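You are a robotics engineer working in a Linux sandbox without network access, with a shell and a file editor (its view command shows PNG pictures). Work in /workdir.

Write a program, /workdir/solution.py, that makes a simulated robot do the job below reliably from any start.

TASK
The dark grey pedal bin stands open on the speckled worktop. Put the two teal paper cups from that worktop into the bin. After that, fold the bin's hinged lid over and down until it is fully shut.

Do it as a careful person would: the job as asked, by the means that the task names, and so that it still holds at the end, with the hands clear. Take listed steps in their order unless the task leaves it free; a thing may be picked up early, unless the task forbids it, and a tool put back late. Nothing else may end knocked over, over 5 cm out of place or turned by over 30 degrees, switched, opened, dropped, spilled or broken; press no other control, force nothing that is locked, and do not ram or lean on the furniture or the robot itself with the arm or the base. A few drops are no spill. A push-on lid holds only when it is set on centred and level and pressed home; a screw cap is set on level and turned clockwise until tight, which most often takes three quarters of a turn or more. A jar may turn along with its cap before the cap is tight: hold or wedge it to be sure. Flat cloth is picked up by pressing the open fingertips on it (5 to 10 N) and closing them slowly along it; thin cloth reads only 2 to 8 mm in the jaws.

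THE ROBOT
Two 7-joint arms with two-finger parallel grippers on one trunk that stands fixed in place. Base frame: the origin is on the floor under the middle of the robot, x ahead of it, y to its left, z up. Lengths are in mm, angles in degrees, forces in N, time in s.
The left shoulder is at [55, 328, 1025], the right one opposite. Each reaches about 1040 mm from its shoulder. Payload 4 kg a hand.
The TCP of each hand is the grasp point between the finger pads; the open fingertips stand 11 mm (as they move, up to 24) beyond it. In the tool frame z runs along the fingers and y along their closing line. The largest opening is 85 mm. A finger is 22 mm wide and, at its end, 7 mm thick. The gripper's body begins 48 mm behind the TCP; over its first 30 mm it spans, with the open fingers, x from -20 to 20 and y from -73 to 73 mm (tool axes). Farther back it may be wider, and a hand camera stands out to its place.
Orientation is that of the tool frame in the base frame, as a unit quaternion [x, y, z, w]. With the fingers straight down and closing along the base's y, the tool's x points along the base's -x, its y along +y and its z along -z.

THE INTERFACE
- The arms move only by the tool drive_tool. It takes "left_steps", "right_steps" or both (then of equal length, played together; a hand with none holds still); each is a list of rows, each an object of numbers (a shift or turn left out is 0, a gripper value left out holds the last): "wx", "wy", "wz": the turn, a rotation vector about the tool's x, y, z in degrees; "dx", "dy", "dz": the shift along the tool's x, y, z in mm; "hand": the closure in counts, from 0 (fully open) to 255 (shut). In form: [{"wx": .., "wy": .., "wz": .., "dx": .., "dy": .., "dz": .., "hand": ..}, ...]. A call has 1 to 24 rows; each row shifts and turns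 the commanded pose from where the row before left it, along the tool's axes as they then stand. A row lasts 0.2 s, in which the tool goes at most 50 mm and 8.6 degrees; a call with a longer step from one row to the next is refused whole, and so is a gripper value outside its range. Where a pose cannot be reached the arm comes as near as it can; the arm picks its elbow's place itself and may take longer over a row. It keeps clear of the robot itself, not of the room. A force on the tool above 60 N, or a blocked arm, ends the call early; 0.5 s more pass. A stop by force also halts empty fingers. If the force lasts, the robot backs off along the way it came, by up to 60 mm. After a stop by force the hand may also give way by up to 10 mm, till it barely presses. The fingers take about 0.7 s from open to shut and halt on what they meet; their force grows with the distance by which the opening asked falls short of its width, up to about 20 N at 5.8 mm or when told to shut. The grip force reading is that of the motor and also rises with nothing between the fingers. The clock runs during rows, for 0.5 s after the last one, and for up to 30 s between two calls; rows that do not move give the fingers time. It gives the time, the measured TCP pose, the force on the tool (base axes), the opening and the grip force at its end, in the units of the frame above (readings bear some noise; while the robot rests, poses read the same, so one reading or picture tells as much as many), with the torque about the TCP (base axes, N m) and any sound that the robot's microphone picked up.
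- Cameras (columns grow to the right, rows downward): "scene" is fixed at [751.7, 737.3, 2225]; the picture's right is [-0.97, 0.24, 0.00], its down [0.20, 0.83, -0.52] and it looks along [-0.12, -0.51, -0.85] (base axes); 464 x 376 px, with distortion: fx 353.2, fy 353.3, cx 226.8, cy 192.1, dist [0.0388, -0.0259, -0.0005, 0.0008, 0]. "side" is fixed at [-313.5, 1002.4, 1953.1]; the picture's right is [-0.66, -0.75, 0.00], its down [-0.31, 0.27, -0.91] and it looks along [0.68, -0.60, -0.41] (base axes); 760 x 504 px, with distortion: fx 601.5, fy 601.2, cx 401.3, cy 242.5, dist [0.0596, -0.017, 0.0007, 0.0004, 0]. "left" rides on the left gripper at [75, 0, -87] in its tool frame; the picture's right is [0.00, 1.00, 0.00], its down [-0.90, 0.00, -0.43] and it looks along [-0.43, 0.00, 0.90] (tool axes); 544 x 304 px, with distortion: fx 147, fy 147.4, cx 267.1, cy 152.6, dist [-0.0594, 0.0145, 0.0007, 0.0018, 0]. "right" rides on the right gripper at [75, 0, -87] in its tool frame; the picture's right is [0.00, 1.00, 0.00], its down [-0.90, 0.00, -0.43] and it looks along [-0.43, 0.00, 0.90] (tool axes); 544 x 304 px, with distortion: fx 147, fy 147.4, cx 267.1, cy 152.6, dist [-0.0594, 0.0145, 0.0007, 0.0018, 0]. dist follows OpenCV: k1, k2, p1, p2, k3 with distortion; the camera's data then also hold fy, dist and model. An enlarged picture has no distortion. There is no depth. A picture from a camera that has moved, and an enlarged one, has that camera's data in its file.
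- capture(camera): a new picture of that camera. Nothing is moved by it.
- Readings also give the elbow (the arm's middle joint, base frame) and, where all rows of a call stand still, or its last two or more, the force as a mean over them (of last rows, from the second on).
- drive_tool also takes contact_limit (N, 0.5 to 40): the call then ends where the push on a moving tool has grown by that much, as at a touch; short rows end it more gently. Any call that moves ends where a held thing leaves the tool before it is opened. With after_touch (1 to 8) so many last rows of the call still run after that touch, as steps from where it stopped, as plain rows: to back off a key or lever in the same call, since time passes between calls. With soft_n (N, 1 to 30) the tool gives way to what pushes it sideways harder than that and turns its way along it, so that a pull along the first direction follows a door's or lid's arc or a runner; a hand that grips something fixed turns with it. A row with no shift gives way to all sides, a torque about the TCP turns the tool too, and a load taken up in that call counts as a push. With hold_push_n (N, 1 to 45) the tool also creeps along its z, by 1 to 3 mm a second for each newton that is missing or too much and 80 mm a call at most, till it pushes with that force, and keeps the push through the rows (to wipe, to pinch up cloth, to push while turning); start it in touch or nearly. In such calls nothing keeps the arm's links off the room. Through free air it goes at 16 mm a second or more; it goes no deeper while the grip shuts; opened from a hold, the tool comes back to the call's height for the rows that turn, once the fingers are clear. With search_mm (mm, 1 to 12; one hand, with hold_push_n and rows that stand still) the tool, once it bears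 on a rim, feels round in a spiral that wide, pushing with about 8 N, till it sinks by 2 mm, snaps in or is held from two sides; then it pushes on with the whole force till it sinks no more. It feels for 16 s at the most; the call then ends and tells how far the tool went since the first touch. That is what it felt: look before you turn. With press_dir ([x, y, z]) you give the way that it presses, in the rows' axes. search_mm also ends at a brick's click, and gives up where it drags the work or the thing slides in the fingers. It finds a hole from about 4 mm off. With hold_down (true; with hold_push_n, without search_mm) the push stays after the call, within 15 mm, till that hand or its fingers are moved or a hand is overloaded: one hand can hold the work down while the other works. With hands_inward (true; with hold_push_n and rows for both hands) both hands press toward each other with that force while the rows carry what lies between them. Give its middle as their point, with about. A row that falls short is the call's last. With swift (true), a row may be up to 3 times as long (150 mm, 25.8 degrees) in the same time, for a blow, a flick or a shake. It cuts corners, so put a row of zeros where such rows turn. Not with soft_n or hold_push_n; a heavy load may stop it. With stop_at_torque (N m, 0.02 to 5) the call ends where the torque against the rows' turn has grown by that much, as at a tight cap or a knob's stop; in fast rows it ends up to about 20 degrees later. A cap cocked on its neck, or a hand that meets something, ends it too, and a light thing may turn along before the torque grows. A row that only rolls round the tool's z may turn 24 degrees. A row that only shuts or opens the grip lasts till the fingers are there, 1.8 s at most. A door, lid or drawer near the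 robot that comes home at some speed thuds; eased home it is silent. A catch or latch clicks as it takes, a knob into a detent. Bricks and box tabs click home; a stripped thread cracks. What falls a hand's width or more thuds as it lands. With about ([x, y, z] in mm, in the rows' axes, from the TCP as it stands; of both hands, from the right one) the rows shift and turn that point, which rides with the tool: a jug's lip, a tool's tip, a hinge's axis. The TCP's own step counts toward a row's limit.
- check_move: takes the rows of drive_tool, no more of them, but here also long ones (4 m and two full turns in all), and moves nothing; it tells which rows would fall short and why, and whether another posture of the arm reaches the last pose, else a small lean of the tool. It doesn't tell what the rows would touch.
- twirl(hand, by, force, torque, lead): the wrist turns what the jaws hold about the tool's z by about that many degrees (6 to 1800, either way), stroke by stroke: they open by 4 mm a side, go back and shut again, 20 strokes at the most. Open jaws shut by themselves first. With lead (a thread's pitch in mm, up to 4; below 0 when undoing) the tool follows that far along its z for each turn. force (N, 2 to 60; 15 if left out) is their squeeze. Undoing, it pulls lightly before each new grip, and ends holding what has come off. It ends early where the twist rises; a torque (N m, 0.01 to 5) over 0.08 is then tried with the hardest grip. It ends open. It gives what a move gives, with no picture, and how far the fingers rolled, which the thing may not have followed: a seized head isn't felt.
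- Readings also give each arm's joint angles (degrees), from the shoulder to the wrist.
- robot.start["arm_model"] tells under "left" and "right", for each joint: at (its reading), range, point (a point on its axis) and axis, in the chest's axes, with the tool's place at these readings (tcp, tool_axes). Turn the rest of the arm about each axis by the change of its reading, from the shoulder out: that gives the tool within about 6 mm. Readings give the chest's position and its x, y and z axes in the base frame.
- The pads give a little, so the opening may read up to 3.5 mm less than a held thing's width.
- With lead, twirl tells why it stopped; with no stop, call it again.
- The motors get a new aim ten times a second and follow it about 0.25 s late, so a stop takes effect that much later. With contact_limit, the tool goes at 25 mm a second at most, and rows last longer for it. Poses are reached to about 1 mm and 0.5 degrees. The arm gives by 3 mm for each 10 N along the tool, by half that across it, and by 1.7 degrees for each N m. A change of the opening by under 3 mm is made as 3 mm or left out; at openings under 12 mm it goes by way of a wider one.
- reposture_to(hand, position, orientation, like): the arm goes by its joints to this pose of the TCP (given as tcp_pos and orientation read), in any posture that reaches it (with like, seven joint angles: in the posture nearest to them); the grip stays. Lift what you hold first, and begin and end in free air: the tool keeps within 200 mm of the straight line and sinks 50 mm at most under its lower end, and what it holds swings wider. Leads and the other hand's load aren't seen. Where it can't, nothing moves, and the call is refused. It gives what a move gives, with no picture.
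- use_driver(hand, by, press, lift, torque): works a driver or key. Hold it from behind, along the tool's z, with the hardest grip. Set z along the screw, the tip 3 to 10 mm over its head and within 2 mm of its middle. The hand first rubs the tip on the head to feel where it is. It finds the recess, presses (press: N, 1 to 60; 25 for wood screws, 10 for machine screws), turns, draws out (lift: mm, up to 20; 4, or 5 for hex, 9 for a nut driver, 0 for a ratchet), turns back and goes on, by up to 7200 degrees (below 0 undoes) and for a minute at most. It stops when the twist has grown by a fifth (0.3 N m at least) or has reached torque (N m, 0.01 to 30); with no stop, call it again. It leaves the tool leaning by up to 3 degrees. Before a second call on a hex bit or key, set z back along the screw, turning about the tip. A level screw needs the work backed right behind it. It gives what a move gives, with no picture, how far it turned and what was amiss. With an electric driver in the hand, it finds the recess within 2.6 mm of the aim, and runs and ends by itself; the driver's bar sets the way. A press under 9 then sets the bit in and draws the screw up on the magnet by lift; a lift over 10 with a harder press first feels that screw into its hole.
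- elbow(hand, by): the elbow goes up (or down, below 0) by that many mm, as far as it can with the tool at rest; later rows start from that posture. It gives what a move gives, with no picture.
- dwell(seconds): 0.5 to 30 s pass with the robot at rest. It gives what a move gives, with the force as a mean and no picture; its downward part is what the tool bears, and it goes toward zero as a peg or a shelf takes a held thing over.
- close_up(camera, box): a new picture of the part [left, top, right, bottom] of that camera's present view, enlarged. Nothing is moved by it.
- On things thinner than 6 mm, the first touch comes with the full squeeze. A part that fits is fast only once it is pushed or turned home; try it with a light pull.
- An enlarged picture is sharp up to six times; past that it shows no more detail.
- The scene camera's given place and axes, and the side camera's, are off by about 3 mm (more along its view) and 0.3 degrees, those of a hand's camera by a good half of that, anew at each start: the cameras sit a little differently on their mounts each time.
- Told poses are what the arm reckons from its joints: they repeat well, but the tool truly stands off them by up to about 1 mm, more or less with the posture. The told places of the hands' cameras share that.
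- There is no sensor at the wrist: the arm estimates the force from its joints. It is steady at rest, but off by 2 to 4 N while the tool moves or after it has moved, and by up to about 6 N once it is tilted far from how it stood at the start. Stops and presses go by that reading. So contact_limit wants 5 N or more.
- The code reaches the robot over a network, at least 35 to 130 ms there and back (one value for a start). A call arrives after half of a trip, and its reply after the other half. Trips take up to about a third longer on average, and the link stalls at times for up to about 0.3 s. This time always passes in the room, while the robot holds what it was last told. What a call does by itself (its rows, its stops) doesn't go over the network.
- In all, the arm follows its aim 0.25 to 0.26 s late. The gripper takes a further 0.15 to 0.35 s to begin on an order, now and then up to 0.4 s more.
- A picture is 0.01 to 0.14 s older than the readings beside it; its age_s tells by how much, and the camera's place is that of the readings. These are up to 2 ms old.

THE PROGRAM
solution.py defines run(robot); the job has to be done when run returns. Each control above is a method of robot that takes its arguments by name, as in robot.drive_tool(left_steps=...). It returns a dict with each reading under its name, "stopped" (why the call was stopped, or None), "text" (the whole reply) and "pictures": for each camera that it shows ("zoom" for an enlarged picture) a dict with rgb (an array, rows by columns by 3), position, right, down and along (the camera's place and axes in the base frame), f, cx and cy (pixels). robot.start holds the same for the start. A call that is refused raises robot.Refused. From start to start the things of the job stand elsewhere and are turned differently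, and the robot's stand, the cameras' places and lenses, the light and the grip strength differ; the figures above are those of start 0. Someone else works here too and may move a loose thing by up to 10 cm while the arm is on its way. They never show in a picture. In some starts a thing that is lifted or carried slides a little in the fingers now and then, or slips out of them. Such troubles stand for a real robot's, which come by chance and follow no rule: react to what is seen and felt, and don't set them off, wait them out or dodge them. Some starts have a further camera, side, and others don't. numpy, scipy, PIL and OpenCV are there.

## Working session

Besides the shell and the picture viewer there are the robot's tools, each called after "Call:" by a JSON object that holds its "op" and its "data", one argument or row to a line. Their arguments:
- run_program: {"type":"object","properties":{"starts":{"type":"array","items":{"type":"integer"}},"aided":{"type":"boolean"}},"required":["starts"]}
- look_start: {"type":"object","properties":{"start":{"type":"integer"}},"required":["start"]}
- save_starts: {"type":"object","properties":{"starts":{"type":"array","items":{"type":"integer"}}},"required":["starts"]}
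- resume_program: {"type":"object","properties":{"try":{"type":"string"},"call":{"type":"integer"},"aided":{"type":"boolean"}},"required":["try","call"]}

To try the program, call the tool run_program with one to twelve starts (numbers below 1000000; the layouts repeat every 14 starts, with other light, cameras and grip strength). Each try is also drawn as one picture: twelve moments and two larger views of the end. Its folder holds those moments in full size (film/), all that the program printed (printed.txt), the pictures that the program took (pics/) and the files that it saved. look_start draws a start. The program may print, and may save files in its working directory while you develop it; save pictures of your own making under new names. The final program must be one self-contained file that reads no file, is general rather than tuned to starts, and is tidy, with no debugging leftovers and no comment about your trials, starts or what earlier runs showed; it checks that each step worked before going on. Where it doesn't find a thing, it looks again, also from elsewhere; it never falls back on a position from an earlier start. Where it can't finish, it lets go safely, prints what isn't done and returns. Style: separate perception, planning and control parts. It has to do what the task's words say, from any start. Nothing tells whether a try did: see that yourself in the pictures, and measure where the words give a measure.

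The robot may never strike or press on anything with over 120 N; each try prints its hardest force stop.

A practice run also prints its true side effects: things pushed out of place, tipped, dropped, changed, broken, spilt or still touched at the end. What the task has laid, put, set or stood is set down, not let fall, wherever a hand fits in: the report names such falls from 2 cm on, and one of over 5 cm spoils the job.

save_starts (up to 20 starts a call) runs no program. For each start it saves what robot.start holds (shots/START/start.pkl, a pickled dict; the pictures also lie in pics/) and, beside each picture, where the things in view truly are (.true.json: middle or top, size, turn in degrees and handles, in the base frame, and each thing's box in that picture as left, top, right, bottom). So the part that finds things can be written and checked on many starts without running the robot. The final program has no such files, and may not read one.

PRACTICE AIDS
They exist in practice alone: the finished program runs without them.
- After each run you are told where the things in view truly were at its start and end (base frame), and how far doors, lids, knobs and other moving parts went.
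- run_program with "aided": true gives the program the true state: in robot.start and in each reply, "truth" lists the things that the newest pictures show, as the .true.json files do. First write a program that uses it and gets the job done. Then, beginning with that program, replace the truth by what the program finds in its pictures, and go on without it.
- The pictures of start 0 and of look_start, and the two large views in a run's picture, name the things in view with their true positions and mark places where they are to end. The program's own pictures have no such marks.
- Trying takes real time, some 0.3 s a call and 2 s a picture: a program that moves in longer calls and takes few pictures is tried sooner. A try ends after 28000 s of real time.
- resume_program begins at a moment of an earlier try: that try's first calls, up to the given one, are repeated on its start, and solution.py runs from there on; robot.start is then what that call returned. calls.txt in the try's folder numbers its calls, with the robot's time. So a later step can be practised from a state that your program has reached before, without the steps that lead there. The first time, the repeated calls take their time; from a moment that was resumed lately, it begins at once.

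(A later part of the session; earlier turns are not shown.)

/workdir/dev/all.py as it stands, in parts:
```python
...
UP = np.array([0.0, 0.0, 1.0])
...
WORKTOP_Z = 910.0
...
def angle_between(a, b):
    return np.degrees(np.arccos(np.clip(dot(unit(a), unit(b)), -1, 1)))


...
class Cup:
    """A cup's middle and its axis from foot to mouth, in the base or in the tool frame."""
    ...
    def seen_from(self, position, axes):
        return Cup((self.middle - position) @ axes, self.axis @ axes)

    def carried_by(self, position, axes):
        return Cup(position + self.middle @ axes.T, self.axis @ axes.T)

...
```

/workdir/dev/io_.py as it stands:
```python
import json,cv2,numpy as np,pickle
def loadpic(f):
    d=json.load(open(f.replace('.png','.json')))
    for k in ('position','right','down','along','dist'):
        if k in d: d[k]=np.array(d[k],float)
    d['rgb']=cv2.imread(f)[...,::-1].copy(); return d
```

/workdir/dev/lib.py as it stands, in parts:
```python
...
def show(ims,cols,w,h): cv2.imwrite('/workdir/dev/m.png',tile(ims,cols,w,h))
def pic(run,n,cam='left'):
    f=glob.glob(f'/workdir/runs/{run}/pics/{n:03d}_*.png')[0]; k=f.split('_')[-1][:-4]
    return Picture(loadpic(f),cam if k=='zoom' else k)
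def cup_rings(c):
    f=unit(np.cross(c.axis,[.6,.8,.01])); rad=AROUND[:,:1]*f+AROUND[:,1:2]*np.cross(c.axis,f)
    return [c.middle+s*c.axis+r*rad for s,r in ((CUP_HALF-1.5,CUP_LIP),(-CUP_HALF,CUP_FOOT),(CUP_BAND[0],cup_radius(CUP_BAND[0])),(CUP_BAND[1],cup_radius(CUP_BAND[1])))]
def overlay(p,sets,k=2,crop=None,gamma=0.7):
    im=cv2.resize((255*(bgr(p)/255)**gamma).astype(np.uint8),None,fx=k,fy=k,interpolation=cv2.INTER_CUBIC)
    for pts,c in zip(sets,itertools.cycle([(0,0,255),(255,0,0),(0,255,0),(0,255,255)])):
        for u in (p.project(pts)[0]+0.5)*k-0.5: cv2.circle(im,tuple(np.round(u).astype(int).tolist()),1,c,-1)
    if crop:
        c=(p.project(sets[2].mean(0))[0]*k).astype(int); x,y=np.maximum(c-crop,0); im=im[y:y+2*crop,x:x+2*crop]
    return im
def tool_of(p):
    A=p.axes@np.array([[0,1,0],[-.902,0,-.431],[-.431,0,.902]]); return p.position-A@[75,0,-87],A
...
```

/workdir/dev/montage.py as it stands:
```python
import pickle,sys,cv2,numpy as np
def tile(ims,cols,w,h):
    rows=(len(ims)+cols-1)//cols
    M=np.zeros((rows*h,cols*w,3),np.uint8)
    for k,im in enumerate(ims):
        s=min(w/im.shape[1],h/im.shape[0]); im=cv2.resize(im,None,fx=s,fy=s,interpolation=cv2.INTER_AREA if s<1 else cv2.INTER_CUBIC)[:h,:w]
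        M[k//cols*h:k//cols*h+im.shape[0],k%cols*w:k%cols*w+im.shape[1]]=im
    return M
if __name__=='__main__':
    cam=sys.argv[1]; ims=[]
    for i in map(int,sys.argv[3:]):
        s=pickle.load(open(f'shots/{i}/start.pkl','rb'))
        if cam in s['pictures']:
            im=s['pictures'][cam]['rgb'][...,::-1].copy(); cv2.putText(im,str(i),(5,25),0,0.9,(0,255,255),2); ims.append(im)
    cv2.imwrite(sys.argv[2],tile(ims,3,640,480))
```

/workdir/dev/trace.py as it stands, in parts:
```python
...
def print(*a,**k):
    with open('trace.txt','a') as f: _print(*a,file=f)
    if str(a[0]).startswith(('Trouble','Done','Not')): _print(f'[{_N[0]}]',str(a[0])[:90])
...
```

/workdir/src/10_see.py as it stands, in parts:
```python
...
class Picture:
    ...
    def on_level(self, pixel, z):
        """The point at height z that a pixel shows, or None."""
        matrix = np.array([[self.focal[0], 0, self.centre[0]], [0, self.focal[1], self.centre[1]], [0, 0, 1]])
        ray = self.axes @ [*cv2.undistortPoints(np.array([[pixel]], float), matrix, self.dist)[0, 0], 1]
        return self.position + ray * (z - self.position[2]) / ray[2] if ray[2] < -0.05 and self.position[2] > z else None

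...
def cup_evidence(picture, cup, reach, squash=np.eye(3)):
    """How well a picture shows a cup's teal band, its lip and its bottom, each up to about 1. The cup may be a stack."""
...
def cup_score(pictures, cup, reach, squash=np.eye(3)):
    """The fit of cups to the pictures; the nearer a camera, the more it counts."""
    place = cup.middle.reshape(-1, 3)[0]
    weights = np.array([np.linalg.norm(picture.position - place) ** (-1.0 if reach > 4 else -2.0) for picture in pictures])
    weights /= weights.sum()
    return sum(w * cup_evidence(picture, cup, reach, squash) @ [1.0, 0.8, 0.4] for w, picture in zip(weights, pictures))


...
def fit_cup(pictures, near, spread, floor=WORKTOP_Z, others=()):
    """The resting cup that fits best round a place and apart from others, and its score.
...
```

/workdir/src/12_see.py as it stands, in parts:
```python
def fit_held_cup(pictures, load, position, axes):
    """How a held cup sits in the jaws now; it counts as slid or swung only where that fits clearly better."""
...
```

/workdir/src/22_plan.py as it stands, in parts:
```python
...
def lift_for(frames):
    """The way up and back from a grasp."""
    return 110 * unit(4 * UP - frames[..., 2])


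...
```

```bash
cd /workdir && cat src/22_plan.py; cat dev/lib.py; cat dev/trace.py
```

```text
@dataclass
class Reach:
    """A tool pose, and the posture from which a straight move gets there."""
    arm: Arm
    hover: np.ndarray
    position: np.ndarray
    axes: np.ndarray
    back: np.ndarray  # from the pose to the hovering place
    cost: float


def best_reach(body, room, positions, frames, backs, costs, near):
    """The candidate pose with the clearest straight approach and the easiest posture, or None."""
    arm = body.arm
    positions, backs = (np.broadcast_to(v, frames.shape[:-1]) for v in (positions, backs))
    wrists = np.stack([positions, positions + backs]) - frames[..., 2] * arm.hand_length
    within = np.flatnonzero(np.linalg.norm(wrists - arm.shoulder, axis=-1).max(0) < arm.span - 5)
    if not len(within):
        return None
    q, reached = arm.postures(positions[within], frames[within])
    index = within[np.nonzero(reached)[0]]
    if not len(index):
        return None
    steps, fine = [q[reached]], True
    for share in (0.25, 0.5, 0.75, 1.0):
        q, reached = arm.solve(steps[-1], positions[index] + share * backs[index], frames[index], rounds=10)
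        steps.append(q)
        fine = fine & reached
    paths = np.stack(steps, 1)
    points = body.place(paths)[0]
    gaps = replace(room, clutter=None).gaps(body, points)
    cost = (np.broadcast_to(costs, len(frames))[index] + 0.03 * shortfall(gaps.min(1), 30).max(-1) ** 2
            + 0.002 * (shortfall(gaps.min(1), 40) ** 2).sum(-1) + 0.05 * (arm.strain(paths).max(1) ** 2).sum(-1)
            + 0.03 * np.abs(paths[:, -1] - near).sum(-1))
    if room.clutter is not None:
        cost += 0.05 * shortfall((room.clutter(points) - body.radii)[..., body.kinds != LOAD].min((1, 2)), 20) ** 2
    cost[~fine | (gaps.min((1, 2)) < 5) | (paths[..., 3].min(1) < 12)] = np.inf
    best = np.argmin(cost)
    k = index[best]
    return Reach(arm, paths[best, -1], positions[k], frames[k], backs[k], cost[best]) if cost[best] < np.inf else None


def plan_lookout(body, room, y, near):
    """A pose near the trunk, at about some y, from which the hand's camera overlooks the worktop."""
    shifts = np.array([0, 70, 150]) * np.sign(y)
    positions = np.array([[395 - 0.2 * abs(shift), y + shift, 1400] for shift in shifts])
    frames = np.array([leaning_tool(-0.045 * position[1], 55) for position in positions])
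    return best_reach(body, replace(room, clutter=None), positions, frames, 0 * UP, 0.15 * np.abs(shifts), near)


def plan_peek(body, room, near):
    """A pose from which the hand's camera looks down into the bin."""
    bearing = azimuth_of(room.bin.mouth - body.arm.shoulder)
    options = np.array(list(itertools.product((-30, 0, 30), (30, 40, 50), (150, 190))), float)
    frames = np.array([leaning_tool(bearing + swing, lean) for swing, lean, _ in options])
    positions = room.bin.mouth + options[:, 2:] * UP - frames @ HAND_CAMERA
    return best_reach(body, replace(room, clutter=None), positions, frames, 0 * UP, 0.3 * np.abs(options[:, 1] - 40), near)


# By the fingers' lean: how far they go into the cup, and how far behind and beside its axis they cross the rim.
PINCH_SHAPE = ([0, 20, 45, 60], [30, 28, 21, 14], [0, 4, 3.5, -3], [32, 31.5, 30, 30])


def lift_for(frames):
    """The way up and back from a grasp."""
    return 110 * unit(4 * UP - frames[..., 2])


def pinches(cup, bearing, lean, side):
    """Tool poses, with their costs, that take a standing cup by its wall; it then hangs to one side of the jaws."""
    insertion, behind, radius = (np.interp(abs(lean), PINCH_SHAPE[0], values) for values in PINCH_SHAPE[1:])
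    for swing in range(-180, 180, 20) if abs(lean) < 15 else range(-75, 76, 15):
        axes = leaning_tool(bearing + swing, abs(lean), lean >= 0)
        outward = side * axes[:, 1]
        axes = turn(np.cross(UP, outward), CUP_TAPER) @ axes
        on_rim = cup.middle + CUP_HALF * UP + radius * outward - behind * heading(bearing + swing)
        yield on_rim + (insertion - fingertip(0)) * axes[:, 2], axes, 0.15 * abs(abs(lean) - 15) + 0.02 * abs(swing)


def spans(cup, bearing, lean, side):
    """Tool poses, with their costs, that take a cup across its body: a lying one from either end, or an upturned one."""
    if cup.lying:
        for askew, roll in itertools.product((0, -18, 18), (0, -12, 12, -22, 22)):
            level = side * heading(azimuth_of(cup.axis) + askew)
            axes = turn(level, roll) @ leaning_tool(azimuth_of(level), abs(lean), lean >= 0)
            yield cup.middle + 8 * cup.axis + 4 * UP, axes, 0.15 * abs(abs(lean) - 35) + 0.5 * (abs(roll) + abs(askew))
    else:
        for swing in range(0, 181, 20) if abs(lean) < 15 else range(0, 76, 15):
            axes = leaning_tool(bearing + side * swing, abs(lean), lean >= 0)
            yield cup.middle + (CUP_HALF - 18) * UP, axes, 0.1 * abs(lean) + 0.02 * swing


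def plan_grasp(arm, room, cup, near, ways):
    """The best grasp of a cup in ways given as lean and side, or None. A lean below zero has the camera behind the fingers."""
    bearing = azimuth_of(cup.middle - arm.shoulder)
    options = [pose for way in ways for pose in (pinches if cup.standing else spans)(cup, bearing, *way)]
    positions, frames, costs = map(np.array, zip(*options))
    return best_reach(Body(arm), room, positions, frames, lift_for(frames), costs, near)


def load_of(cup, grasp):
    """A cup in the tool frame once it is grasped; jaws that shut across it turn it square to them."""
    load = cup.seen_from(grasp.position, grasp.axes)
    return load if is_pinched(load) else Cup(load.middle * [1, 0, 1], unit(load.axis * [1, 0, 1]))


def plan_put_down(arm, room, load, spot, near):
    """A pose that rests a held cup at a spot: standing if the grip allows, else lying with its mouth toward the robot."""
    frames, positions, costs = [], [], []
    for rise, closing, cost, per_degree in ((90, 90.0, 0, 0), (-90, 90.0, 30, 0),
                                            (CUP_LEAN, 90.0, 60, 0.3), (CUP_LEAN, -90.0, 60, 0.3)):
        cup = resting_cups(np.array([*spot, 180]), rise, WORKTOP_Z + 1.5)
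        frame = Rotation.align_vectors([cup.axis, heading(closing)], [load.axis, [0, 1, 0]], [np.inf, 1])[0].as_matrix()
        for swing in range(-180, 180, 15):
            frames.append(turn(UP, swing) @ frame)
            positions.append(cup.middle - frames[-1] @ load.middle)
            costs.append(cost + per_degree * abs(swing))
    frames = np.array(frames)
    return best_reach(Body(arm, loose_width(load), load), room, np.array(positions), frames, lift_for(frames), costs, near)


@dataclass
class Route:
    """How a cup is to go on: into the bin, or to a spot on the worktop from where it can."""
    grasp: Reach
    lowering: Lowering = None
    spot: np.ndarray = None


class RoutePlanner:
    """Finds routes for cups while the bin and what is in it stay as they are."""

    DIRECT_WAYS = list(itertools.product((5, 18, 30, 40, 50), (-1, 1)))
    FETCH_WAYS = list(itertools.product((0, 20, 30, 40, 50, 60, -20, -35, -50), (-1, 1)))

    def __init__(self, arms, homes, bin_room, leave_room):
        self.arms, self.homes, self.bin_room, self.leave_room = arms, homes, bin_room, leave_room
        self.lowerings = {}
        distance = {name: np.linalg.norm(bin_room.bin.xy - arm.shoulder[:2]) for name, arm in arms.items()}
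        nearer, farther = sorted(arms, key=distance.get)
        self.fillers = [nearer, farther] if distance[farther] < 720 else [nearer]  # the arms that reach the bin's floor

    def lowering(self, grasp, cup):
        load = load_of(cup, grasp)
        key = (grasp.arm.name, *np.round(load.middle), *np.round(20 * load.axis))
        if key not in self.lowerings:
            self.lowerings[key] = plan_lowering(grasp.arm, load, self.bin_room, self.leave_room)
        return self.lowerings[key]

    def direct(self, cup, rooms, postures):
        """The best route with one grasp, and its cost."""
        best = None, np.inf
        for name, way in itertools.product(self.fillers, self.DIRECT_WAYS):
            grasp = plan_grasp(self.arms[name], rooms[name], cup, postures[name], [way])
            lowering = grasp and self.lowering(grasp, cup)
            if lowering and lowering.possible:
                cost = grasp.cost + 0.3 * lowering.cost + 40 * (not lowering.good)
                best = min(best, (Route(grasp, lowering), cost), key=lambda option: option[1])
        return best

    def spots(self, cup, arm, room, worktop, count):
        """Free spots of the worktop, in an arm's reach, that promise an easy grasp to an arm that can fill the bin."""
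        points = worktop.free_points()
        inset = worktop.inset(points)
        span = np.min([np.linalg.norm(points - self.arms[name].shoulder[:2], axis=-1) for name in self.fillers], 0)
        reach = max(780, np.linalg.norm((cup.middle - arm.shoulder)[:2]))
        cost = (0.5 * shortfall(660, span) + 0.3 * shortfall(span, 480) + 0.7 * shortfall(inset, 110)
                + 0.7 * shortfall(np.linalg.norm(points - room.bin.xy, axis=-1), 280)
                + 0.1 * np.linalg.norm(points - cup.middle[:2], axis=-1)
                + 2.0 * shortfall(reach, np.linalg.norm(points - arm.shoulder[:2], axis=-1)))
        cost[(inset < 50) | (np.linalg.norm(points - room.bin.xy, axis=-1) < 190)] = np.inf
        for other in room.cups:
            cost[np.linalg.norm(points - other.middle[:2], axis=-1) < 105] = np.inf
        for _ in range(count):
            if not len(points) or cost.min() == np.inf:
                return
            spot = points[np.argmin(cost)]
            cost[np.linalg.norm(points - spot, axis=-1) < 25] = np.inf
            yield spot

    def relay(self, cup, rooms, postures, worktop):
        """The best route by way of a spot on the worktop, and its cost."""
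        best = None, np.inf
        choices = [self.FETCH_WAYS] if cup.standing else [[way] for way in self.FETCH_WAYS]
        options = []
        for name, ways in itertools.product(HANDS, choices):
            grasp = plan_grasp(self.arms[name], rooms[name], cup, postures[name], ways)
            for spot in self.spots(cup, grasp.arm, rooms[name], worktop, 10) if grasp else ():
                put = plan_put_down(grasp.arm, rooms[name], load_of(cup, grasp), spot, grasp.hover)
                if put is not None:
                    cost = 30 + 0.4 * shortfall(worktop.inset(spot), 90) + 0.5 * (grasp.cost + put.cost)
                    options.append((cost, Route(grasp, spot=spot), load_of(cup, grasp).carried_by(put.position, put.axes)))
        for cost, route, relayed in sorted(options, key=lambda option: option[0])[:20]:
            if cost + 12 < best[1]:
                cost += min(self.direct(relayed, rooms, self.homes)[1], 200)
                best = min(best, (route, cost), key=lambda option: option[1])
        return best

    def route(self, cup, rooms, postures, worktop, may_relay):
        direct = self.direct(cup, rooms, postures)
        if direct[0] and (direct[1] < 55 or not may_relay):
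            return direct[0]
        return min(direct, self.relay(cup, rooms, postures, worktop), key=lambda option: option[1])[0]


CAGE_WIDTH = 46.0  # the jaws stand this far open round the lid's edge
CAGE_OVERLAP = 23.0  # and the fingertips this far inside it
PRESS_CORNER = np.array([-10.0, 0.0, 23.5])  # the shut fingertips' lower corner, in the tool frame
PRESS_GAP = 25.0


@dataclass
class Folding:
    """A joint path that slips the jaws over the lid's edge, leads it down and draws them off."""
    arm: Arm
    path: np.ndarray
    cost: float


def plan_folding(arms, rooms):
    """The best way found to lead the lid down, or None."""
    drafts = [draft for name in HANDS for around in (0, -30, 30, -55, 55, -80, 80)
              for draft in folding_drafts(arms[name], rooms[name], around)]
    plans = [polish() for _, polish in sorted(drafts, key=lambda draft: draft[0])[:8]]
    return min(filter(None, plans), key=lambda plan: plan.cost, default=None)


def folding_drafts(arm, room, around):
    """Rough paths for one place on the lid's edge, each with its cost and a way to polish it."""
    bin_ = room.bin
    body = Body(arm, CAGE_WIDTH)
    ahead = fingertip(CAGE_WIDTH) - 10
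    radial = np.array([np.cos(np.radians(around)), np.sin(np.radians(around))])
    inset = LID_RADIUS - CAGE_OVERLAP + 10
    lowest = np.degrees(np.arcsin((BIN_RIM_Z + 22 + CAGE_WIDTH / 2 - HINGE_Z - 6) / (LID_RADIUS + inset * radial[0])))
    first = max(bin_.lid, lowest + 1)
    angles = np.r_[first, first, np.linspace(first, lowest, 14), lowest, lowest]
    radii = inset + np.r_[80, 40, np.zeros(14), 30, 65]
    targets = bin_.lid_point(LID_RADIUS + radii * radial[0], radii * radial[1], 6, angles)
    out, across, normal = bin_.lid_axes(angles)
    inward = -(radial[0] * out + radial[1] * across)
    slack = np.interp(angles, [lowest, 45], [2, 14])
    bare = replace(room, bin=None)

    def faults(q):
        points, position, axes = body.place(q)
        skew = 90 - np.abs(angle_between(axes[..., 1], normal) - 90)
        lid = np.where(body.kinds == FINGER, 99, lid_distance(points, bin_, angles) - body.radii)
        return (position + ahead * axes[..., 2] - targets, skew - slack, angle_between(axes[..., 2], inward) - 20,
                lid, room.bin_gaps(body, points), bare.gaps(body, points))

    def residuals(q):
        miss, skew, slant, lid, rim, rest = faults(q)
        turns = np.stack([0.4 * shortfall(0, skew), 0.15 * shortfall(0, slant)], -1)
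        return np.concatenate([2 * miss, turns, 0.3 * shortfall(lid, np.where(body.kinds, 14, 40)), 0.3 * shortfall(rest, 40),
                               0.7 * shortfall(rim, np.where(body.kinds, 7, 30)), 0.12 * arm.strain(q)], -1)

    def polish(path):
        path, cost = relax(arm, path, residuals, tension=0.1, swivel=0.8, rounds=60)
        miss, skew, slant, lid, rim, rest = faults(path)
        sound = (np.abs(miss).max() < 3 and skew.max() < 16 and slant.max() < 35
                 and min(lid.min(), rim.min(), rest.min() - 10) > 2 and path[:, 3].min() > 10)
        return Folding(arm, path, cost + 0.3 * abs(around)) if sound else None

    frames = []
    for slant, skew, flip in itertools.product((-40, -15, 15, 40), (-0.5, 0, 0.5), (-1, 1)):
        along = inward * np.cos(np.radians(slant)) + np.cross(normal, inward) * np.sin(np.radians(slant))
        frames.append(tool_frame(along + skew * normal * (angles - lowest)[:, None] / LID_OPEN, flip * normal))
    frames = np.array(frames)
    positions = targets - ahead * frames[..., 2]
    middle = len(angles) // 2
    steps = {middle: arm.postures(positions[:, middle], frames[:, middle])[0]}
    for k in [*range(middle + 1, len(angles)), *range(middle - 1, -1, -1)]:
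        steps[k] = arm.solve(steps[k - np.sign(k - middle)], positions[:, k, None], frames[:, k, None], rounds=6)[0]
    paths = np.stack([steps[k] for k in range(len(angles))], -2).reshape(-1, len(angles), 7)
    costs = (residuals(paths) ** 2).sum((-1, -2)) + 0.02 * (np.diff(paths, axis=-2) ** 2).sum((-1, -2))
    for k in np.argsort(costs)[:3]:
        path, cost = relax(arm, paths[k], residuals, tension=0.1, swivel=0.8, rounds=6)
        yield cost + 0.3 * abs(around), lambda path=path: polish(path)


def plan_press(arm, room, near):
    """A pose with the shut fingertips a little over the front of the shut lid's dome."""
    bin_ = replace(room.bin, lid=0.0)
    point = bin_.lid_point(LID_RADIUS + 40, 0, np.interp(40, *LID_DOME) + PRESS_GAP)
    bearing = azimuth_of(point - arm.shoulder)
    options = list(itertools.product((-40, -20, 0, 20, 40), (40, 50, 60, 68)))
    frames = np.array([leaning_tool(bearing + swing, lean) for swing, lean in options])
    positions = point - frames @ PRESS_CORNER
    costs = [0.2 * lean for _, lean in options]
    return best_reach(Body(arm, 0.0), replace(room, bin=bin_), positions, frames, 50 * UP, costs, near)


import glob,json,pickle,time,sys,os
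os.environ.setdefault('OPENBLAS_NUM_THREADS','1')
import numpy as np
np.set_printoptions(precision=1,suppress=True,linewidth=170)
exec(compile(''.join(open(f).read() for f in sorted(glob.glob('/workdir/src/*.py'))),'/workdir/dev/all.py','exec'))
open('/workdir/dev/all.py','w').write(''.join(open(f).read() for f in sorted(glob.glob('/workdir/src/*.py'))))
DBG=os.environ.get("DBG")
def start(i): return pickle.load(open(f'/workdir/shots/{i}/start.pkl','rb'))
def truth(i):
    th={}
    for f in glob.glob(f'/workdir/shots/{i%14}/pics/*.true.json'):
        for t in json.load(open(f))['things']: th[t['name']+str(t['centre'])]=t
    b=[t for t in th.values() if t['name']=='pedal bin'][0]; l=[t for t in th.values() if t['name']=='pedal bin lid'][0]
    xy=np.array(b['centre'][:2])
    return Bin(xy,float(azimuth_of(np.array(l['pivot'][:2])-xy))),[Cup(np.array(t['centre']),UP.copy()) for k,t in sorted(th.items()) if t['name']=='spare paper cup']
import cv2
from io_ import loadpic
from montage import tile
SURV=[f'/workdir/runs/012_start{i}' for i in (14,16,17,19,20,21,22,23,24,25,26,27)]+['/workdir/runs/008_start1','/workdir/runs/008_start4']
def num(d): return int(d.split('start')[-1])
def pics(d,pat='*',first=0): return [Picture(loadpic(f),f.split('_')[-1][:-4]) for f in sorted(glob.glob(f'{d}/pics/{pat}.png')) if int(os.path.basename(f)[:3])>=first]
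def bgr(p): return np.clip(p.rgb[...,::-1],0,255).astype(np.uint8).copy()
def show(ims,cols,w,h): cv2.imwrite('/workdir/dev/m.png',tile(ims,cols,w,h))
def pic(run,n,cam='left'):
    f=glob.glob(f'/workdir/runs/{run}/pics/{n:03d}_*.png')[0]; k=f.split('_')[-1][:-4]
    return Picture(loadpic(f),cam if k=='zoom' else k)
def cup_rings(c):
    f=unit(np.cross(c.axis,[.6,.8,.01])); rad=AROUND[:,:1]*f+AROUND[:,1:2]*np.cross(c.axis,f)
    return [c.middle+s*c.axis+r*rad for s,r in ((CUP_HALF-1.5,CUP_LIP),(-CUP_HALF,CUP_FOOT),(CUP_BAND[0],cup_radius(CUP_BAND[0])),(CUP_BAND[1],cup_radius(CUP_BAND[1])))]
def overlay(p,sets,k=2,crop=None,gamma=0.7):
    im=cv2.resize((255*(bgr(p)/255)**gamma).astype(np.uint8),None,fx=k,fy=k,interpolation=cv2.INTER_CUBIC)
    for pts,c in zip(sets,itertools.cycle([(0,0,255),(255,0,0),(0,255,0),(0,255,255)])):
        for u in (p.project(pts)[0]+0.5)*k-0.5: cv2.circle(im,tuple(np.round(u).astype(int).tolist()),1,c,-1)
    if crop:
        c=(p.project(sets[2].mean(0))[0]*k).astype(int); x,y=np.maximum(c-crop,0); im=im[y:y+2*crop,x:x+2*crop]
    return im
def tool_of(p):
    A=p.axes@np.array([[0,1,0],[-.902,0,-.431],[-.431,0,.902]]); return p.position-A@[75,0,-87],A
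def surveyed(i):
    d=pickle.load(open(glob.glob(f'/workdir/runs/03[45]_start{i}/survey.pkl')[0],'rb'))
    P=lambda kind:[Picture(p,c) for k,c,p in d['rec'] if k==kind]
    return P('view'),P('zoom'),P('wide'),Bin(*d['bin']),[Cup(*c) for c in d['cups']]
np.set_printoptions(precision=1,suppress=True,linewidth=170)
_T0=time.time()
_print=print
def print(*a,**k):
    with open('trace.txt','a') as f: _print(*a,file=f)
    if str(a[0]).startswith(('Trouble','Done','Not')): _print(f'[{_N[0]}]',str(a[0])[:90])
def _wrap(cls,name,after):
    f=getattr(cls,name) if not isinstance(cls,dict) else cls[name]
    def g(*a,**k):
        t=time.process_time(); r=f(*a,**k); s=after(r,*a)
        if s is not None: print(f'[{_N[0]}] {name} {time.process_time()-t:.1f}s',s,flush=True)
        return r
    if isinstance(cls,dict): cls[name]=g
    else: setattr(cls,name,g)
_N=[0]
class _Counter:
    def __init__(s,r): s.r=r; s.start=r.start; s.Refused=r.Refused
    def __getattr__(s,n):
        def f(**k):
            _N[0]+=1; r=getattr(s.r,n)(**k)
            if 'heard' in r.get('text',''): print(f'[{_N[0]}]',[l for l in r['text'].split('\n') if 'heard' in l])
            return r
        return f
_c=lambda c:f'{c.middle} {np.round(c.axis,2).tolist()}'
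G=globals()
_wrap(Job,'survey',lambda r,j:f'bin {j.bin.xy} {j.bin.hinge:.1f} cups {[c.middle[:2].round(1).tolist()+[round(float(c.axis[2]),1)] for c in j.cups]}')
_wrap(Job,'look_at_bin',lambda r,j:f'{j.bin.xy} {j.bin.hinge:.1f} lid {j.bin.lid:.0f}')
_wrap(Job,'look_at_cup',lambda r,*a:_c(r))
_wrap(G,'fit_held_cup',lambda r,p,l,*a:None if r is l else f'{r.middle-l.middle} {angle_between(r.axis,l.axis):.0f}deg')
_wrap(Eyes,'cups_in_bin',lambda r,*a:str([c.middle[:2].round().tolist()+[round(float(c.axis[2]),1)] for c in r]))
_wrap(RoutePlanner,'route',lambda r,*a:r and f'{r.grasp.arm.name} lean {angle_between(r.grasp.axes[:,2],-UP):.0f} cost {r.grasp.cost:.0f} spot {r.spot}')
_wrap(Job,'lowering_for',lambda r,*a:f'clr {r.clearance:.1f} fall {r.fall:.1f} tilt {r.tilt:.0f}')
_wrap(Hand,'grip',lambda r,h,*a:f'w {h.width} f {h.squeeze}')
_wrap(Hand,'still_holds',lambda r,h,*a:f'{r} w {h.width} at {h.position}')
_wrap(G,'plan_folding',lambda r,*a:r and f'{r.arm.name} {r.cost:.0f}')
_hop=Hand.hop
def hop(h,q):
    n=_N[0]
    try: _hop(h,q)
    finally:
        if np.abs(h.q-q).max()>8 or _N[0]>n+1: print(f'[{_N[0]}]  hop x{_N[0]-n}',q,'got',h.q)
Hand.hop=hop
_sd=Hand.set_down
def sd(h,*a):
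    q=h.q
    try: _sd(h,*a)
    finally: print(f'[{_N[0]}] set_down',h.position,'cup bottom',(h.held_cup.middle[2]-cup_drop(h.held_cup.axis[2])).round(1),'f',h.squeeze)
Hand.set_down=sd
_run=run
def run(robot):
    _run(_Counter(robot)); print('real',round(time.time()-_T0),'cpu',round(time.process_time()))
```

```bash
cd /workdir && md5sum solution.py dev/final_040.py && cat runs/040_start2118/printed.txt && sed -n 60,140p runs/040_start2118/calls.txt | cut -c1-170 && ls runs/040_start2118 runs/040_start2118/pics | head -150
```

```text
3c10a14e939956b0de909f21e418bce0  solution.py
3c10a14e939956b0de909f21e418bce0  dev/final_040.py
Trouble: the right arm stopped: stopped in row 13 (right hand): the force on the tool changed by as much as was asked; the commanded pose now lies on the row's line, as far along as the tool got.
Trouble: the right arm stopped: stopped in row 13 (right hand): the force on the tool changed by as much as was asked; the commanded pose now lies on the row's line, as far along as the tool got.
Trouble: the right arm stopped: stopped in row 7 (right hand): the held thing left the tool; the commanded pose is now the measured one.
Trouble: the cup is no longer as it was.
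Trouble: the right arm stopped: stopped in row 16 (right hand): the force on the tool changed by as much as was asked; the commanded pose now lies on the row's line, as far along as the tool got.
Done: both cups are in the bin and its lid is shut.
60 85.6 s reposture_to
61 87.0 s reposture_to
62 88.7 s reposture_to
63 91.0 s reposture_to
64 92.9 s reposture_to
65 94.9 s reposture_to
66 96.8 s reposture_to
67 98.8 s reposture_to
68 100.8 s reposture_to
69 101.0 s capture
70 101.2 s capture
71 101.3 s capture
72 101.5 s capture
73 104.0 s capture
74 104.1 s close_up
75 106.7 s reposture_to
76 107.7 s reposture_to
77 108.7 s reposture_to
78 114.2 s drive_tool
79 119.7 s drive_tool
80 125.1 s drive_tool
81 128.3 s drive_tool
82 133.8 s drive_tool
83 139.2 s drive_tool
84 141.3 s drive_tool
85 141.4 s capture
86 141.6 s close_up
87 143.2 s reposture_to
88 145.0 s reposture_to
89 146.2 s reposture_to
90 146.3 s capture
91 146.5 s capture
92 146.6 s capture
93 146.8 s capture
94 149.2 s capture
95 149.3 s close_up
96 155.0 s drive_tool
97 160.5 s drive_tool
98 165.9 s drive_tool
99 169.2 s drive_tool
100 174.6 s drive_tool
101 180.1 s drive_tool
102 181.1 s drive_tool
103 181.3 s capture
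104 181.5 s close_up
105 183.8 s reposture_to
106 185.6 s reposture_to
107 187.8 s reposture_to
108 190.4 s reposture_to
109 192.5 s reposture_to
110 194.2 s reposture_to
111 195.4 s reposture_to
112 195.5 s capture
113 195.7 s close_up
114 197.7 s drive_tool
115 199.0 s drive_tool
116 200.6 s drive_tool
117 202.2 s drive_tool
118 204.1 s reposture_to
119 205.4 s reposture_to
120 207.5 s reposture_to
121 209.0 s reposture_to
122 209.1 s capture
123 209.3 s close_up
124 213.4 s reposture_to
125 215.6 s reposture_to
126 218.3 s reposture_to
127 220.2 s reposture_to
128 222.2 s reposture_to
129 223.4 s reposture_to
130 223.6 s capture
131 223.8 s capture
132 223.9 s capture
133 224.1 s capture
134 225.9 s close_up
135 226.1 s close_up
136 226.3 s close_up
137 228.5 s close_up
138 228.7 s close_up
139 228.9 s close_up
140 233.1 s close_up
runs/040_start2118:
calls.txt
film
film.png
pics
printed.txt
solution.py

runs/040_start2118/pics:
000_left.json
000_left.png
000_right.json
000_right.png
000_scene.json
000_scene.png
000_side.json
000_side.png
019_left.json
019_left.png
020_right.json
020_right.png
021_scene.json
021_scene.png
022_side.json
022_side.png
023_zoom.json
023_zoom.png
024_zoom.json
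024_zoom.png
025_zoom.json
025_zoom.png
026_zoom.json
026_zoom.png
027_zoom.json
027_zoom.png
028_zoom.json
028_zoom.png
029_zoom.json
029_zoom.png
031_zoom.json
031_zoom.png
032_zoom.json
032_zoom.png
054_right.json
054_right.png
055_zoom.json
055_zoom.png
058_right.json
058_right.png
059_zoom.json
059_zoom.png
065_right.json
065_right.png
066_zoom.json
066_zoom.png
084_left.json
084_left.png
085_right.json
085_right.png
086_scene.json
086_scene.png
087_side.json
087_side.png
088_right.json
088_right.png
089_zoom.json
089_zoom.png
105_right.json
105_right.png
106_zoom.json
106_zoom.png
110_left.json
110_left.png
111_right.json
111_right.png
112_scene.json
112_scene.png
113_side.json
113_side.png
114_right.json
114_right.png
115_zoom.json
115_zoom.png
126_right.json
126_right.png
127_zoom.json
127_zoom.png
136_right.json
136_right.png
137_zoom.json
137_zoom.png
147_right.json
147_right.png
148_zoom.json
148_zoom.png
156_left.json
156_left.png
157_right.json
157_right.png
158_scene.json
158_scene.png
159_side.json
159_side.png
160_zoom.json
160_zoom.png
161_zoom.json
161_zoom.png
162_zoom.json
162_zoom.png
163_zoom.json
163_zoom.png
164_zoom.json
164_zoom.png
165_zoom.json
165_zoom.png
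166_zoom.json
166_zoom.png
167_zoom.json
167_zoom.png
168_zoom.json
168_zoom.png
174_right.json
174_right.png
175_zoom.json
175_zoom.png
177_right.json
177_right.png
178_zoom.json
178_zoom.png
186_left.json
186_left.png
187_right.json
187_right.png
188_scene.json
188_scene.png
189_side.json
189_side.png
190_zoom.json
190_zoom.png
191_zoom.json
191_zoom.png
192_zoom.json
192_zoom.png
193_zoom.json
193_zoom.png
194_zoom.json
194_zoom.png
195_zoom.json
195_zoom.png
196_zoom.json
```

```bash
cd /workdir && cat runs/040_start2101/printed.txt && cut -c1-150 runs/040_start2101/calls.txt | grep -v -e capture -e close_up | head -150
```

```text
Trouble: the right arm stopped: stopped in row 13 (right hand): the held thing left the tool; the commanded pose is now the measured one.
Trouble: the right arm stopped: stopped (right hand): the held thing left the tool; the commanded pose is now the measured one.
Done: both cups are in the bin and its lid is shut.
1 1.9 s reposture_to
2 4.0 s reposture_to
3 6.0 s reposture_to
4 8.1 s reposture_to
5 10.2 s reposture_to
6 12.2 s reposture_to
7 13.2 s reposture_to
8 14.7 s reposture_to
9 16.4 s reposture_to
10 18.3 s reposture_to
11 20.4 s reposture_to
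12 22.3 s reposture_to
13 24.2 s reposture_to
14 25.9 s reposture_to
28 46.3 s reposture_to
29 48.4 s reposture_to
30 50.5 s reposture_to
31 52.2 s reposture_to
32 53.4 s reposture_to
35 57.6 s drive_tool
38 60.0 s drive_tool
39 62.6 s drive_tool
40 63.9 s drive_tool
41 67.1 s drive_tool
44 69.8 s reposture_to
45 71.1 s reposture_to
46 73.0 s reposture_to
47 74.0 s reposture_to
48 75.2 s reposture_to
49 76.5 s reposture_to
50 78.2 s reposture_to
51 79.4 s reposture_to
52 81.1 s reposture_to
53 82.1 s reposture_to
54 83.2 s reposture_to
57 88.8 s drive_tool
58 90.5 s drive_tool
59 93.5 s drive_tool
60 95.0 s drive_tool
61 97.5 s reposture_to
62 99.6 s reposture_to
63 101.2 s reposture_to
64 103.1 s reposture_to
65 105.0 s reposture_to
66 107.0 s reposture_to
67 109.2 s reposture_to
80 123.4 s reposture_to
81 125.3 s reposture_to
82 126.8 s reposture_to
83 127.9 s reposture_to
84 129.3 s reposture_to
87 133.3 s drive_tool
90 135.4 s drive_tool
91 137.7 s drive_tool
92 139.1 s drive_tool
93 142.1 s drive_tool
94 143.4 s drive_tool
95 144.4 s drive_tool
96 145.8 s drive_tool
97 148.5 s reposture_to
98 149.5 s reposture_to
99 150.8 s reposture_to
100 151.8 s reposture_to
101 153.5 s reposture_to
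102 154.5 s reposture_to
103 155.8 s reposture_to
104 157.5 s reposture_to
107 161.2 s reposture_to
108 163.1 s reposture_to
109 165.2 s reposture_to
110 167.1 s reposture_to
123 179.7 s reposture_to
124 181.7 s reposture_to
125 183.0 s reposture_to
126 184.0 s reposture_to
127 185.5 s reposture_to
130 189.6 s drive_tool
133 192.1 s drive_tool
134 194.6 s drive_tool
135 195.9 s drive_tool
136 199.2 s drive_tool
139 201.7 s reposture_to
140 203.9 s drive_tool
141 205.7 s drive_tool
142 207.3 s reposture_to
143 208.4 s reposture_to
144 209.4 s reposture_to
145 210.4 s reposture_to
146 211.9 s reposture_to
147 212.9 s reposture_to
150 217.2 s reposture_to
151 218.8 s reposture_to
152 220.8 s reposture_to
153 222.9 s reposture_to
154 223.8 s reposture_to
167 253.4 s reposture_to
168 255.3 s reposture_to
169 257.1 s reposture_to
170 258.4 s reposture_to
171 259.7 s reposture_to
172 260.7 s reposture_to
175 264.5 s drive_tool
178 267.6 s drive_tool
179 269.9 s drive_tool
180 270.9 s dwell
181 272.1 s drive_tool
182 273.1 s dwell
183 276.4 s drive_tool
184 277.5 s dwell
187 280.1 s reposture_to
188 281.3 s reposture_to
189 282.9 s reposture_to
190 285.2 s reposture_to
191 286.9 s reposture_to
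192 289.1 s reposture_to
193 291.2 s reposture_to
194 292.4 s reposture_to
195 293.4 s dwell
198 298.9 s drive_tool
199 300.1 s drive_tool
200 303.2 s drive_tool
201 305.0 s reposture_to
202 307.0 s reposture_to
203 309.1 s reposture_to
204 311.1 s reposture_to
205 312.4 s reposture_to
218 325.5 s reposture_to
219 327.4 s reposture_to
220 328.5 s reposture_to
221 330.1 s reposture_to
222 331.0 s reposture_to
225 335.0 s drive_tool
228 338.0 s drive_tool
229 339.8 s drive_tool
230 340.9 s dwell
231 342.0 s drive_tool
232 343.1 s dwell
233 346.2 s drive_tool
234 347.3 s dwell
237 350.0 s reposture_to
238 351.2 s reposture_to
239 352.4 s reposture_to
240 353.9 s reposture_to
241 355.1 s reposture_to
242 356.4 s reposture_to
243 358.3 s reposture_to
244 360.2 s reposture_to
245 362.2 s reposture_to
246 364.0 s reposture_to
247 366.0 s reposture_to
```

```bash
cd /workdir/dev && cat > t_held2.py <<'EOF'
from lib import *
run='040_start2118'
# nominal load from the picture just after the pick
p0=pic(run,59,'right'); 
cup,s=fit_cup([p0],p0.on_level(p0.centre*0+[p0.width/2,p0.height/2],WORKTOP_Z+40),24); print(cup,s)
ims=[]
for n in (66,89,106,115,127):
    p=pic(run,n,'right'); pos,A=tool_of(p); print(n,pos,A[:,2],p.width,p.height)
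    ims.append(overlay(p,[],k=1))
show(ims,3,520,520)
EOF
PYTHONPATH=.:$PYTHONPATH python3 t_held2.py
```

```text
Cup(middle=array([918.8, -84.2, 949. ]), axis=array([ 0., -0.,  1.])) 0.9847913223528066
66 [ 898.5  -48.2 1099.4] [ 0.8 -0.1 -0.6] 544 307
89 [ 597.4 -281.7 1379.1] [ 0.7  0.  -0.7] 544 307
106 [ 608.8 -276.4 1379.7] [ 0.7 -0.  -0.7] 544 307
115 [ 587.8 -284.1 1377. ] [ 0.7  0.1 -0.7] 544 307
127 [ 590.1 -286.5 1378. ] [ 0.7  0.1 -0.7] 544 307
```

View /workdir/dev/m.png

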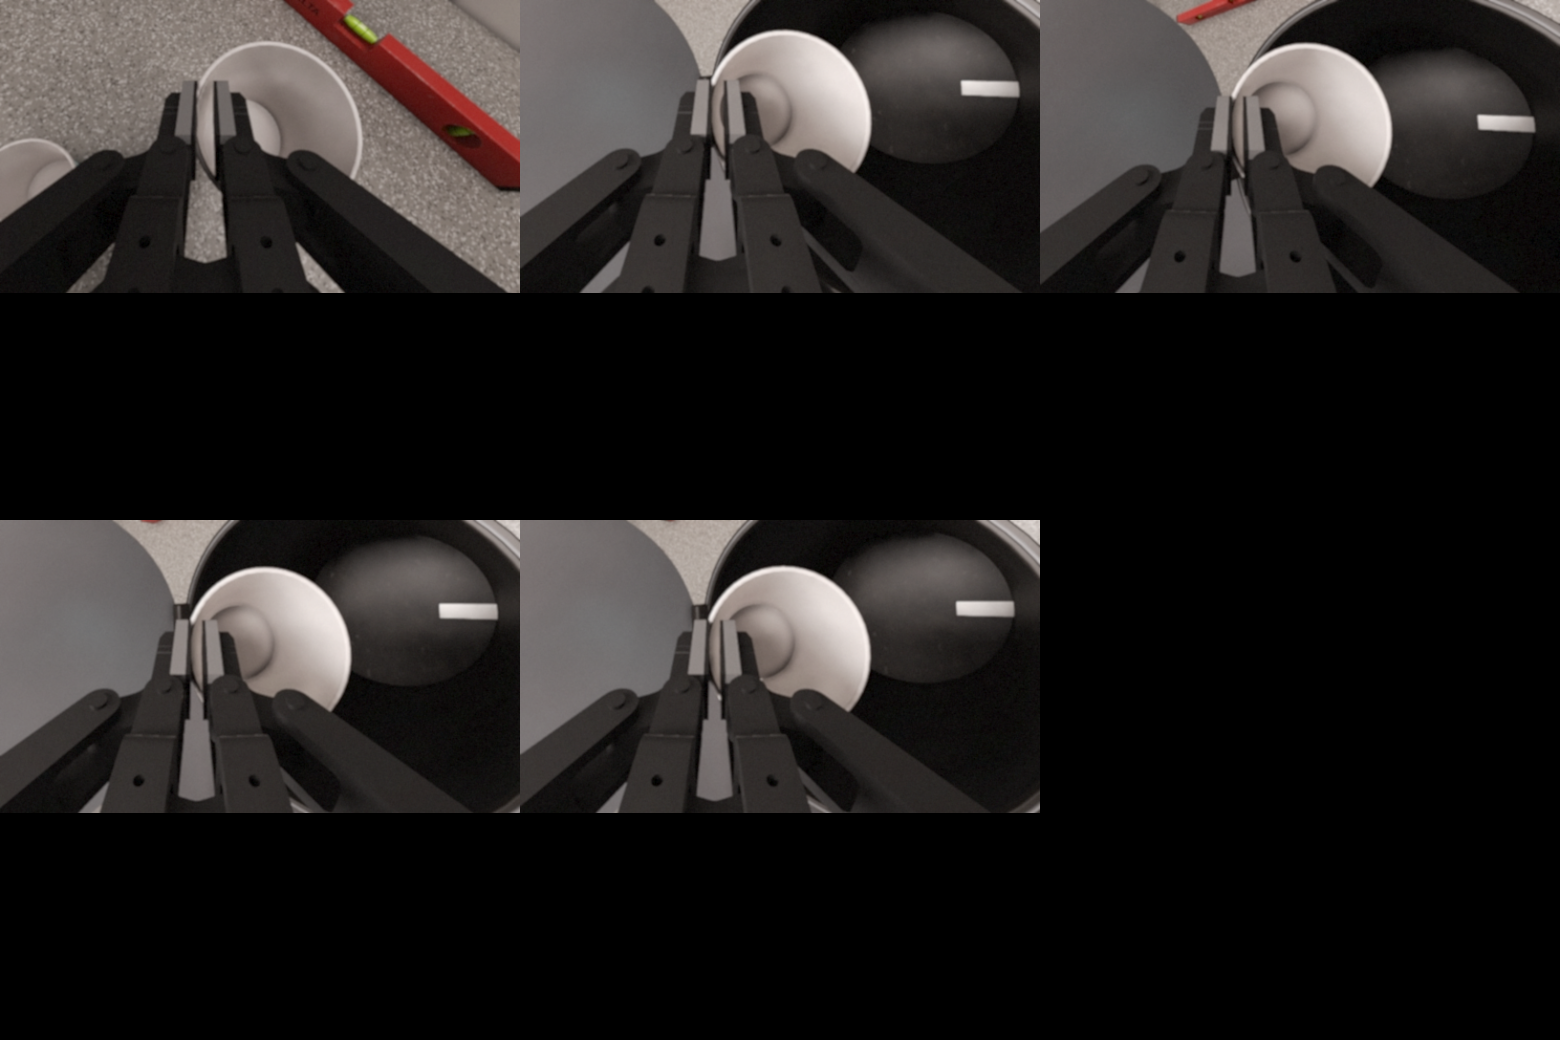

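```bash
cd /workdir/dev && cat > t_held2.py <<'EOF'
from lib import *
run='040_start2118'
cup=Cup(np.array([918.8,-84.2,949.]),UP.copy())
p=pic(run,66,'right'); pos,A=tool_of(p)
load=cup.seen_from(pos-lift_for(A),A); print('nominal',load)
ims=[]
for n in (66,89,106,115,127):
    p=pic(run,n,'right'); pos,A=tool_of(p)
    got=fit_held_cup([p],load,pos,A)
    c0,c1=load.carried_by(pos,A),got.carried_by(pos,A)
    print(n,got.middle-load.middle,angle_between(got.axis,load.axis).round(1),'score',cup_score([p],c0,1.5).round(2),cup_score([p],c1,1.5).round(2),np.round(cup_evidence(p,c1,1.5),2).tolist())
    ims.append(overlay(p,cup_rings(c1)[:2],k=1))
    if n in(66,89,115): load=got
show(ims,3,544,307)
EOF
PYTHONPATH=.:$PYTHONPATH python3 t_held2.py
```

```text
nominal Cup(middle=array([-34.2,  29.3,  30.5]), axis=array([ 0.8,  0.1, -0.6]))
66 [2.9 0.  6.4] 5.2 score 0.36 0.55 [-0.01, 0.56, 0.3]
89 [7.1 0.  2.6] 5.0 score 0.31 0.76 [-0.0, 0.75, 0.41]
106 [0. 0. 0.] 0.0 score 0.61 0.61 [-0.0, 0.69, 0.15]
115 [0. 0. 0.] 0.0 score 0.63 0.63 [-0.0, 0.68, 0.23]
127 [0. 0. 0.] 0.0 score 0.63 0.63 [-0.0, 0.68, 0.22]
```

View /workdir/dev/m.png

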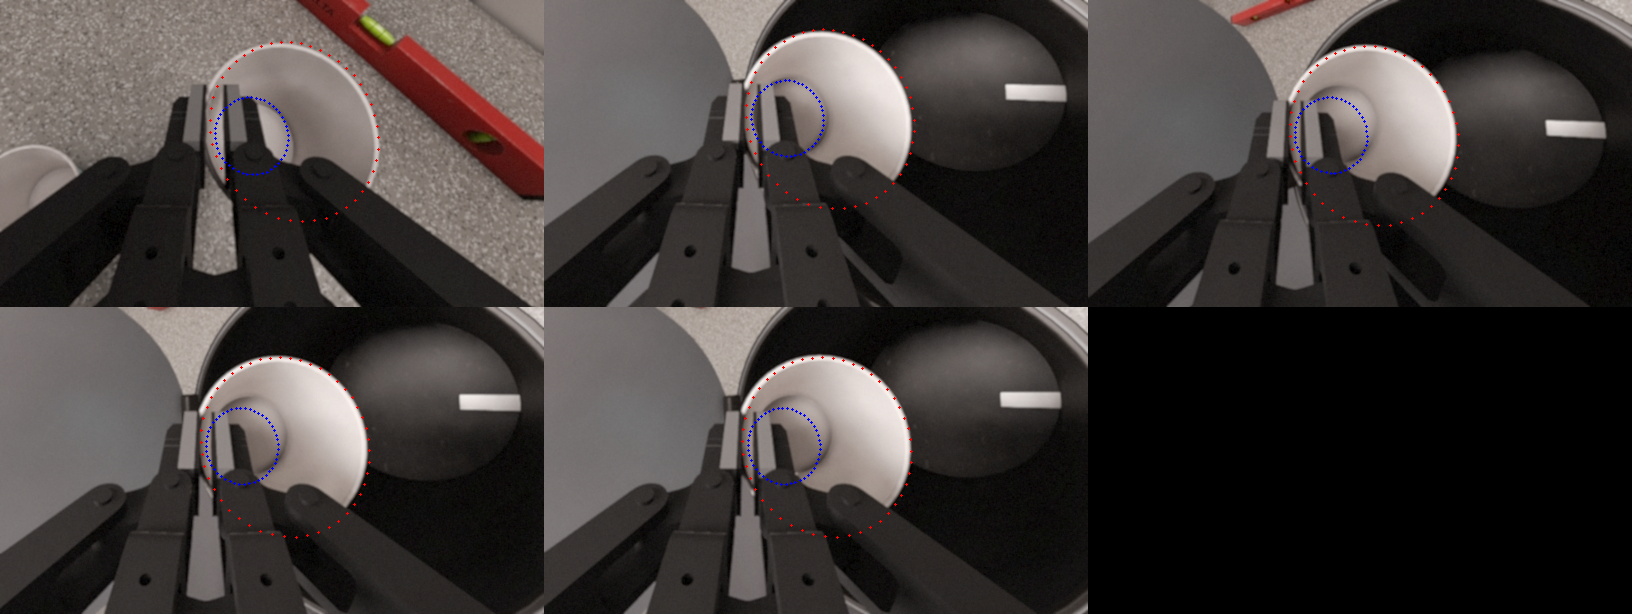

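```bash
cd /workdir && cat runs/041_start2118/printed.txt | cut -c1-900; cat dev/probe.py; ls runs/041_start2118 runs/041_start2118/pics
```

```text
stopped stopped in row 13 (right hand): the force on the tool changed by as much as was asked; the commanded pose now lies on the row's line, as far along as the tool got
right_tcp_pos [607.3, -233.6, 1026.4]
right_ft_force [0.1, 1.0, -2.3]
right_ft_torque [-0.08, 0.07, -0.05]
right_gripper_width 6.0
right_grasp_force 41.0
right_joint angles [-145.9, -43.3, -107.6, 74.9, -59.2, 91.1, -39.4]
def run(robot):
    s=robot.start
    pickle.dump({k:v for k,v in s.items() if k!='pictures'},open('state.pkl','wb'))
    for k in ('stopped','right_tcp_pos','right_ft_force','right_ft_torque','right_gripper_width','right_grasp_force','right_joint angles'): print(k,s.get(k))
    for c in ('right','scene','side'):
        r=robot.capture(camera=c); p=Picture(r['pictures'][c],c)
        if c!='right': robot.close_up(camera=c,box=p.box_round(np.array([583,-263,1255.]),170))
runs/041_start2118:
calls.txt
film
film.png
pics
printed.txt
solution.py
state.pkl

runs/041_start2118/pics:
102_right.json
102_right.png
103_scene.json
103_scene.png
104_zoom.json
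104_zoom.png
105_side.json
105_side.png
106_zoom.json
106_zoom.png
```

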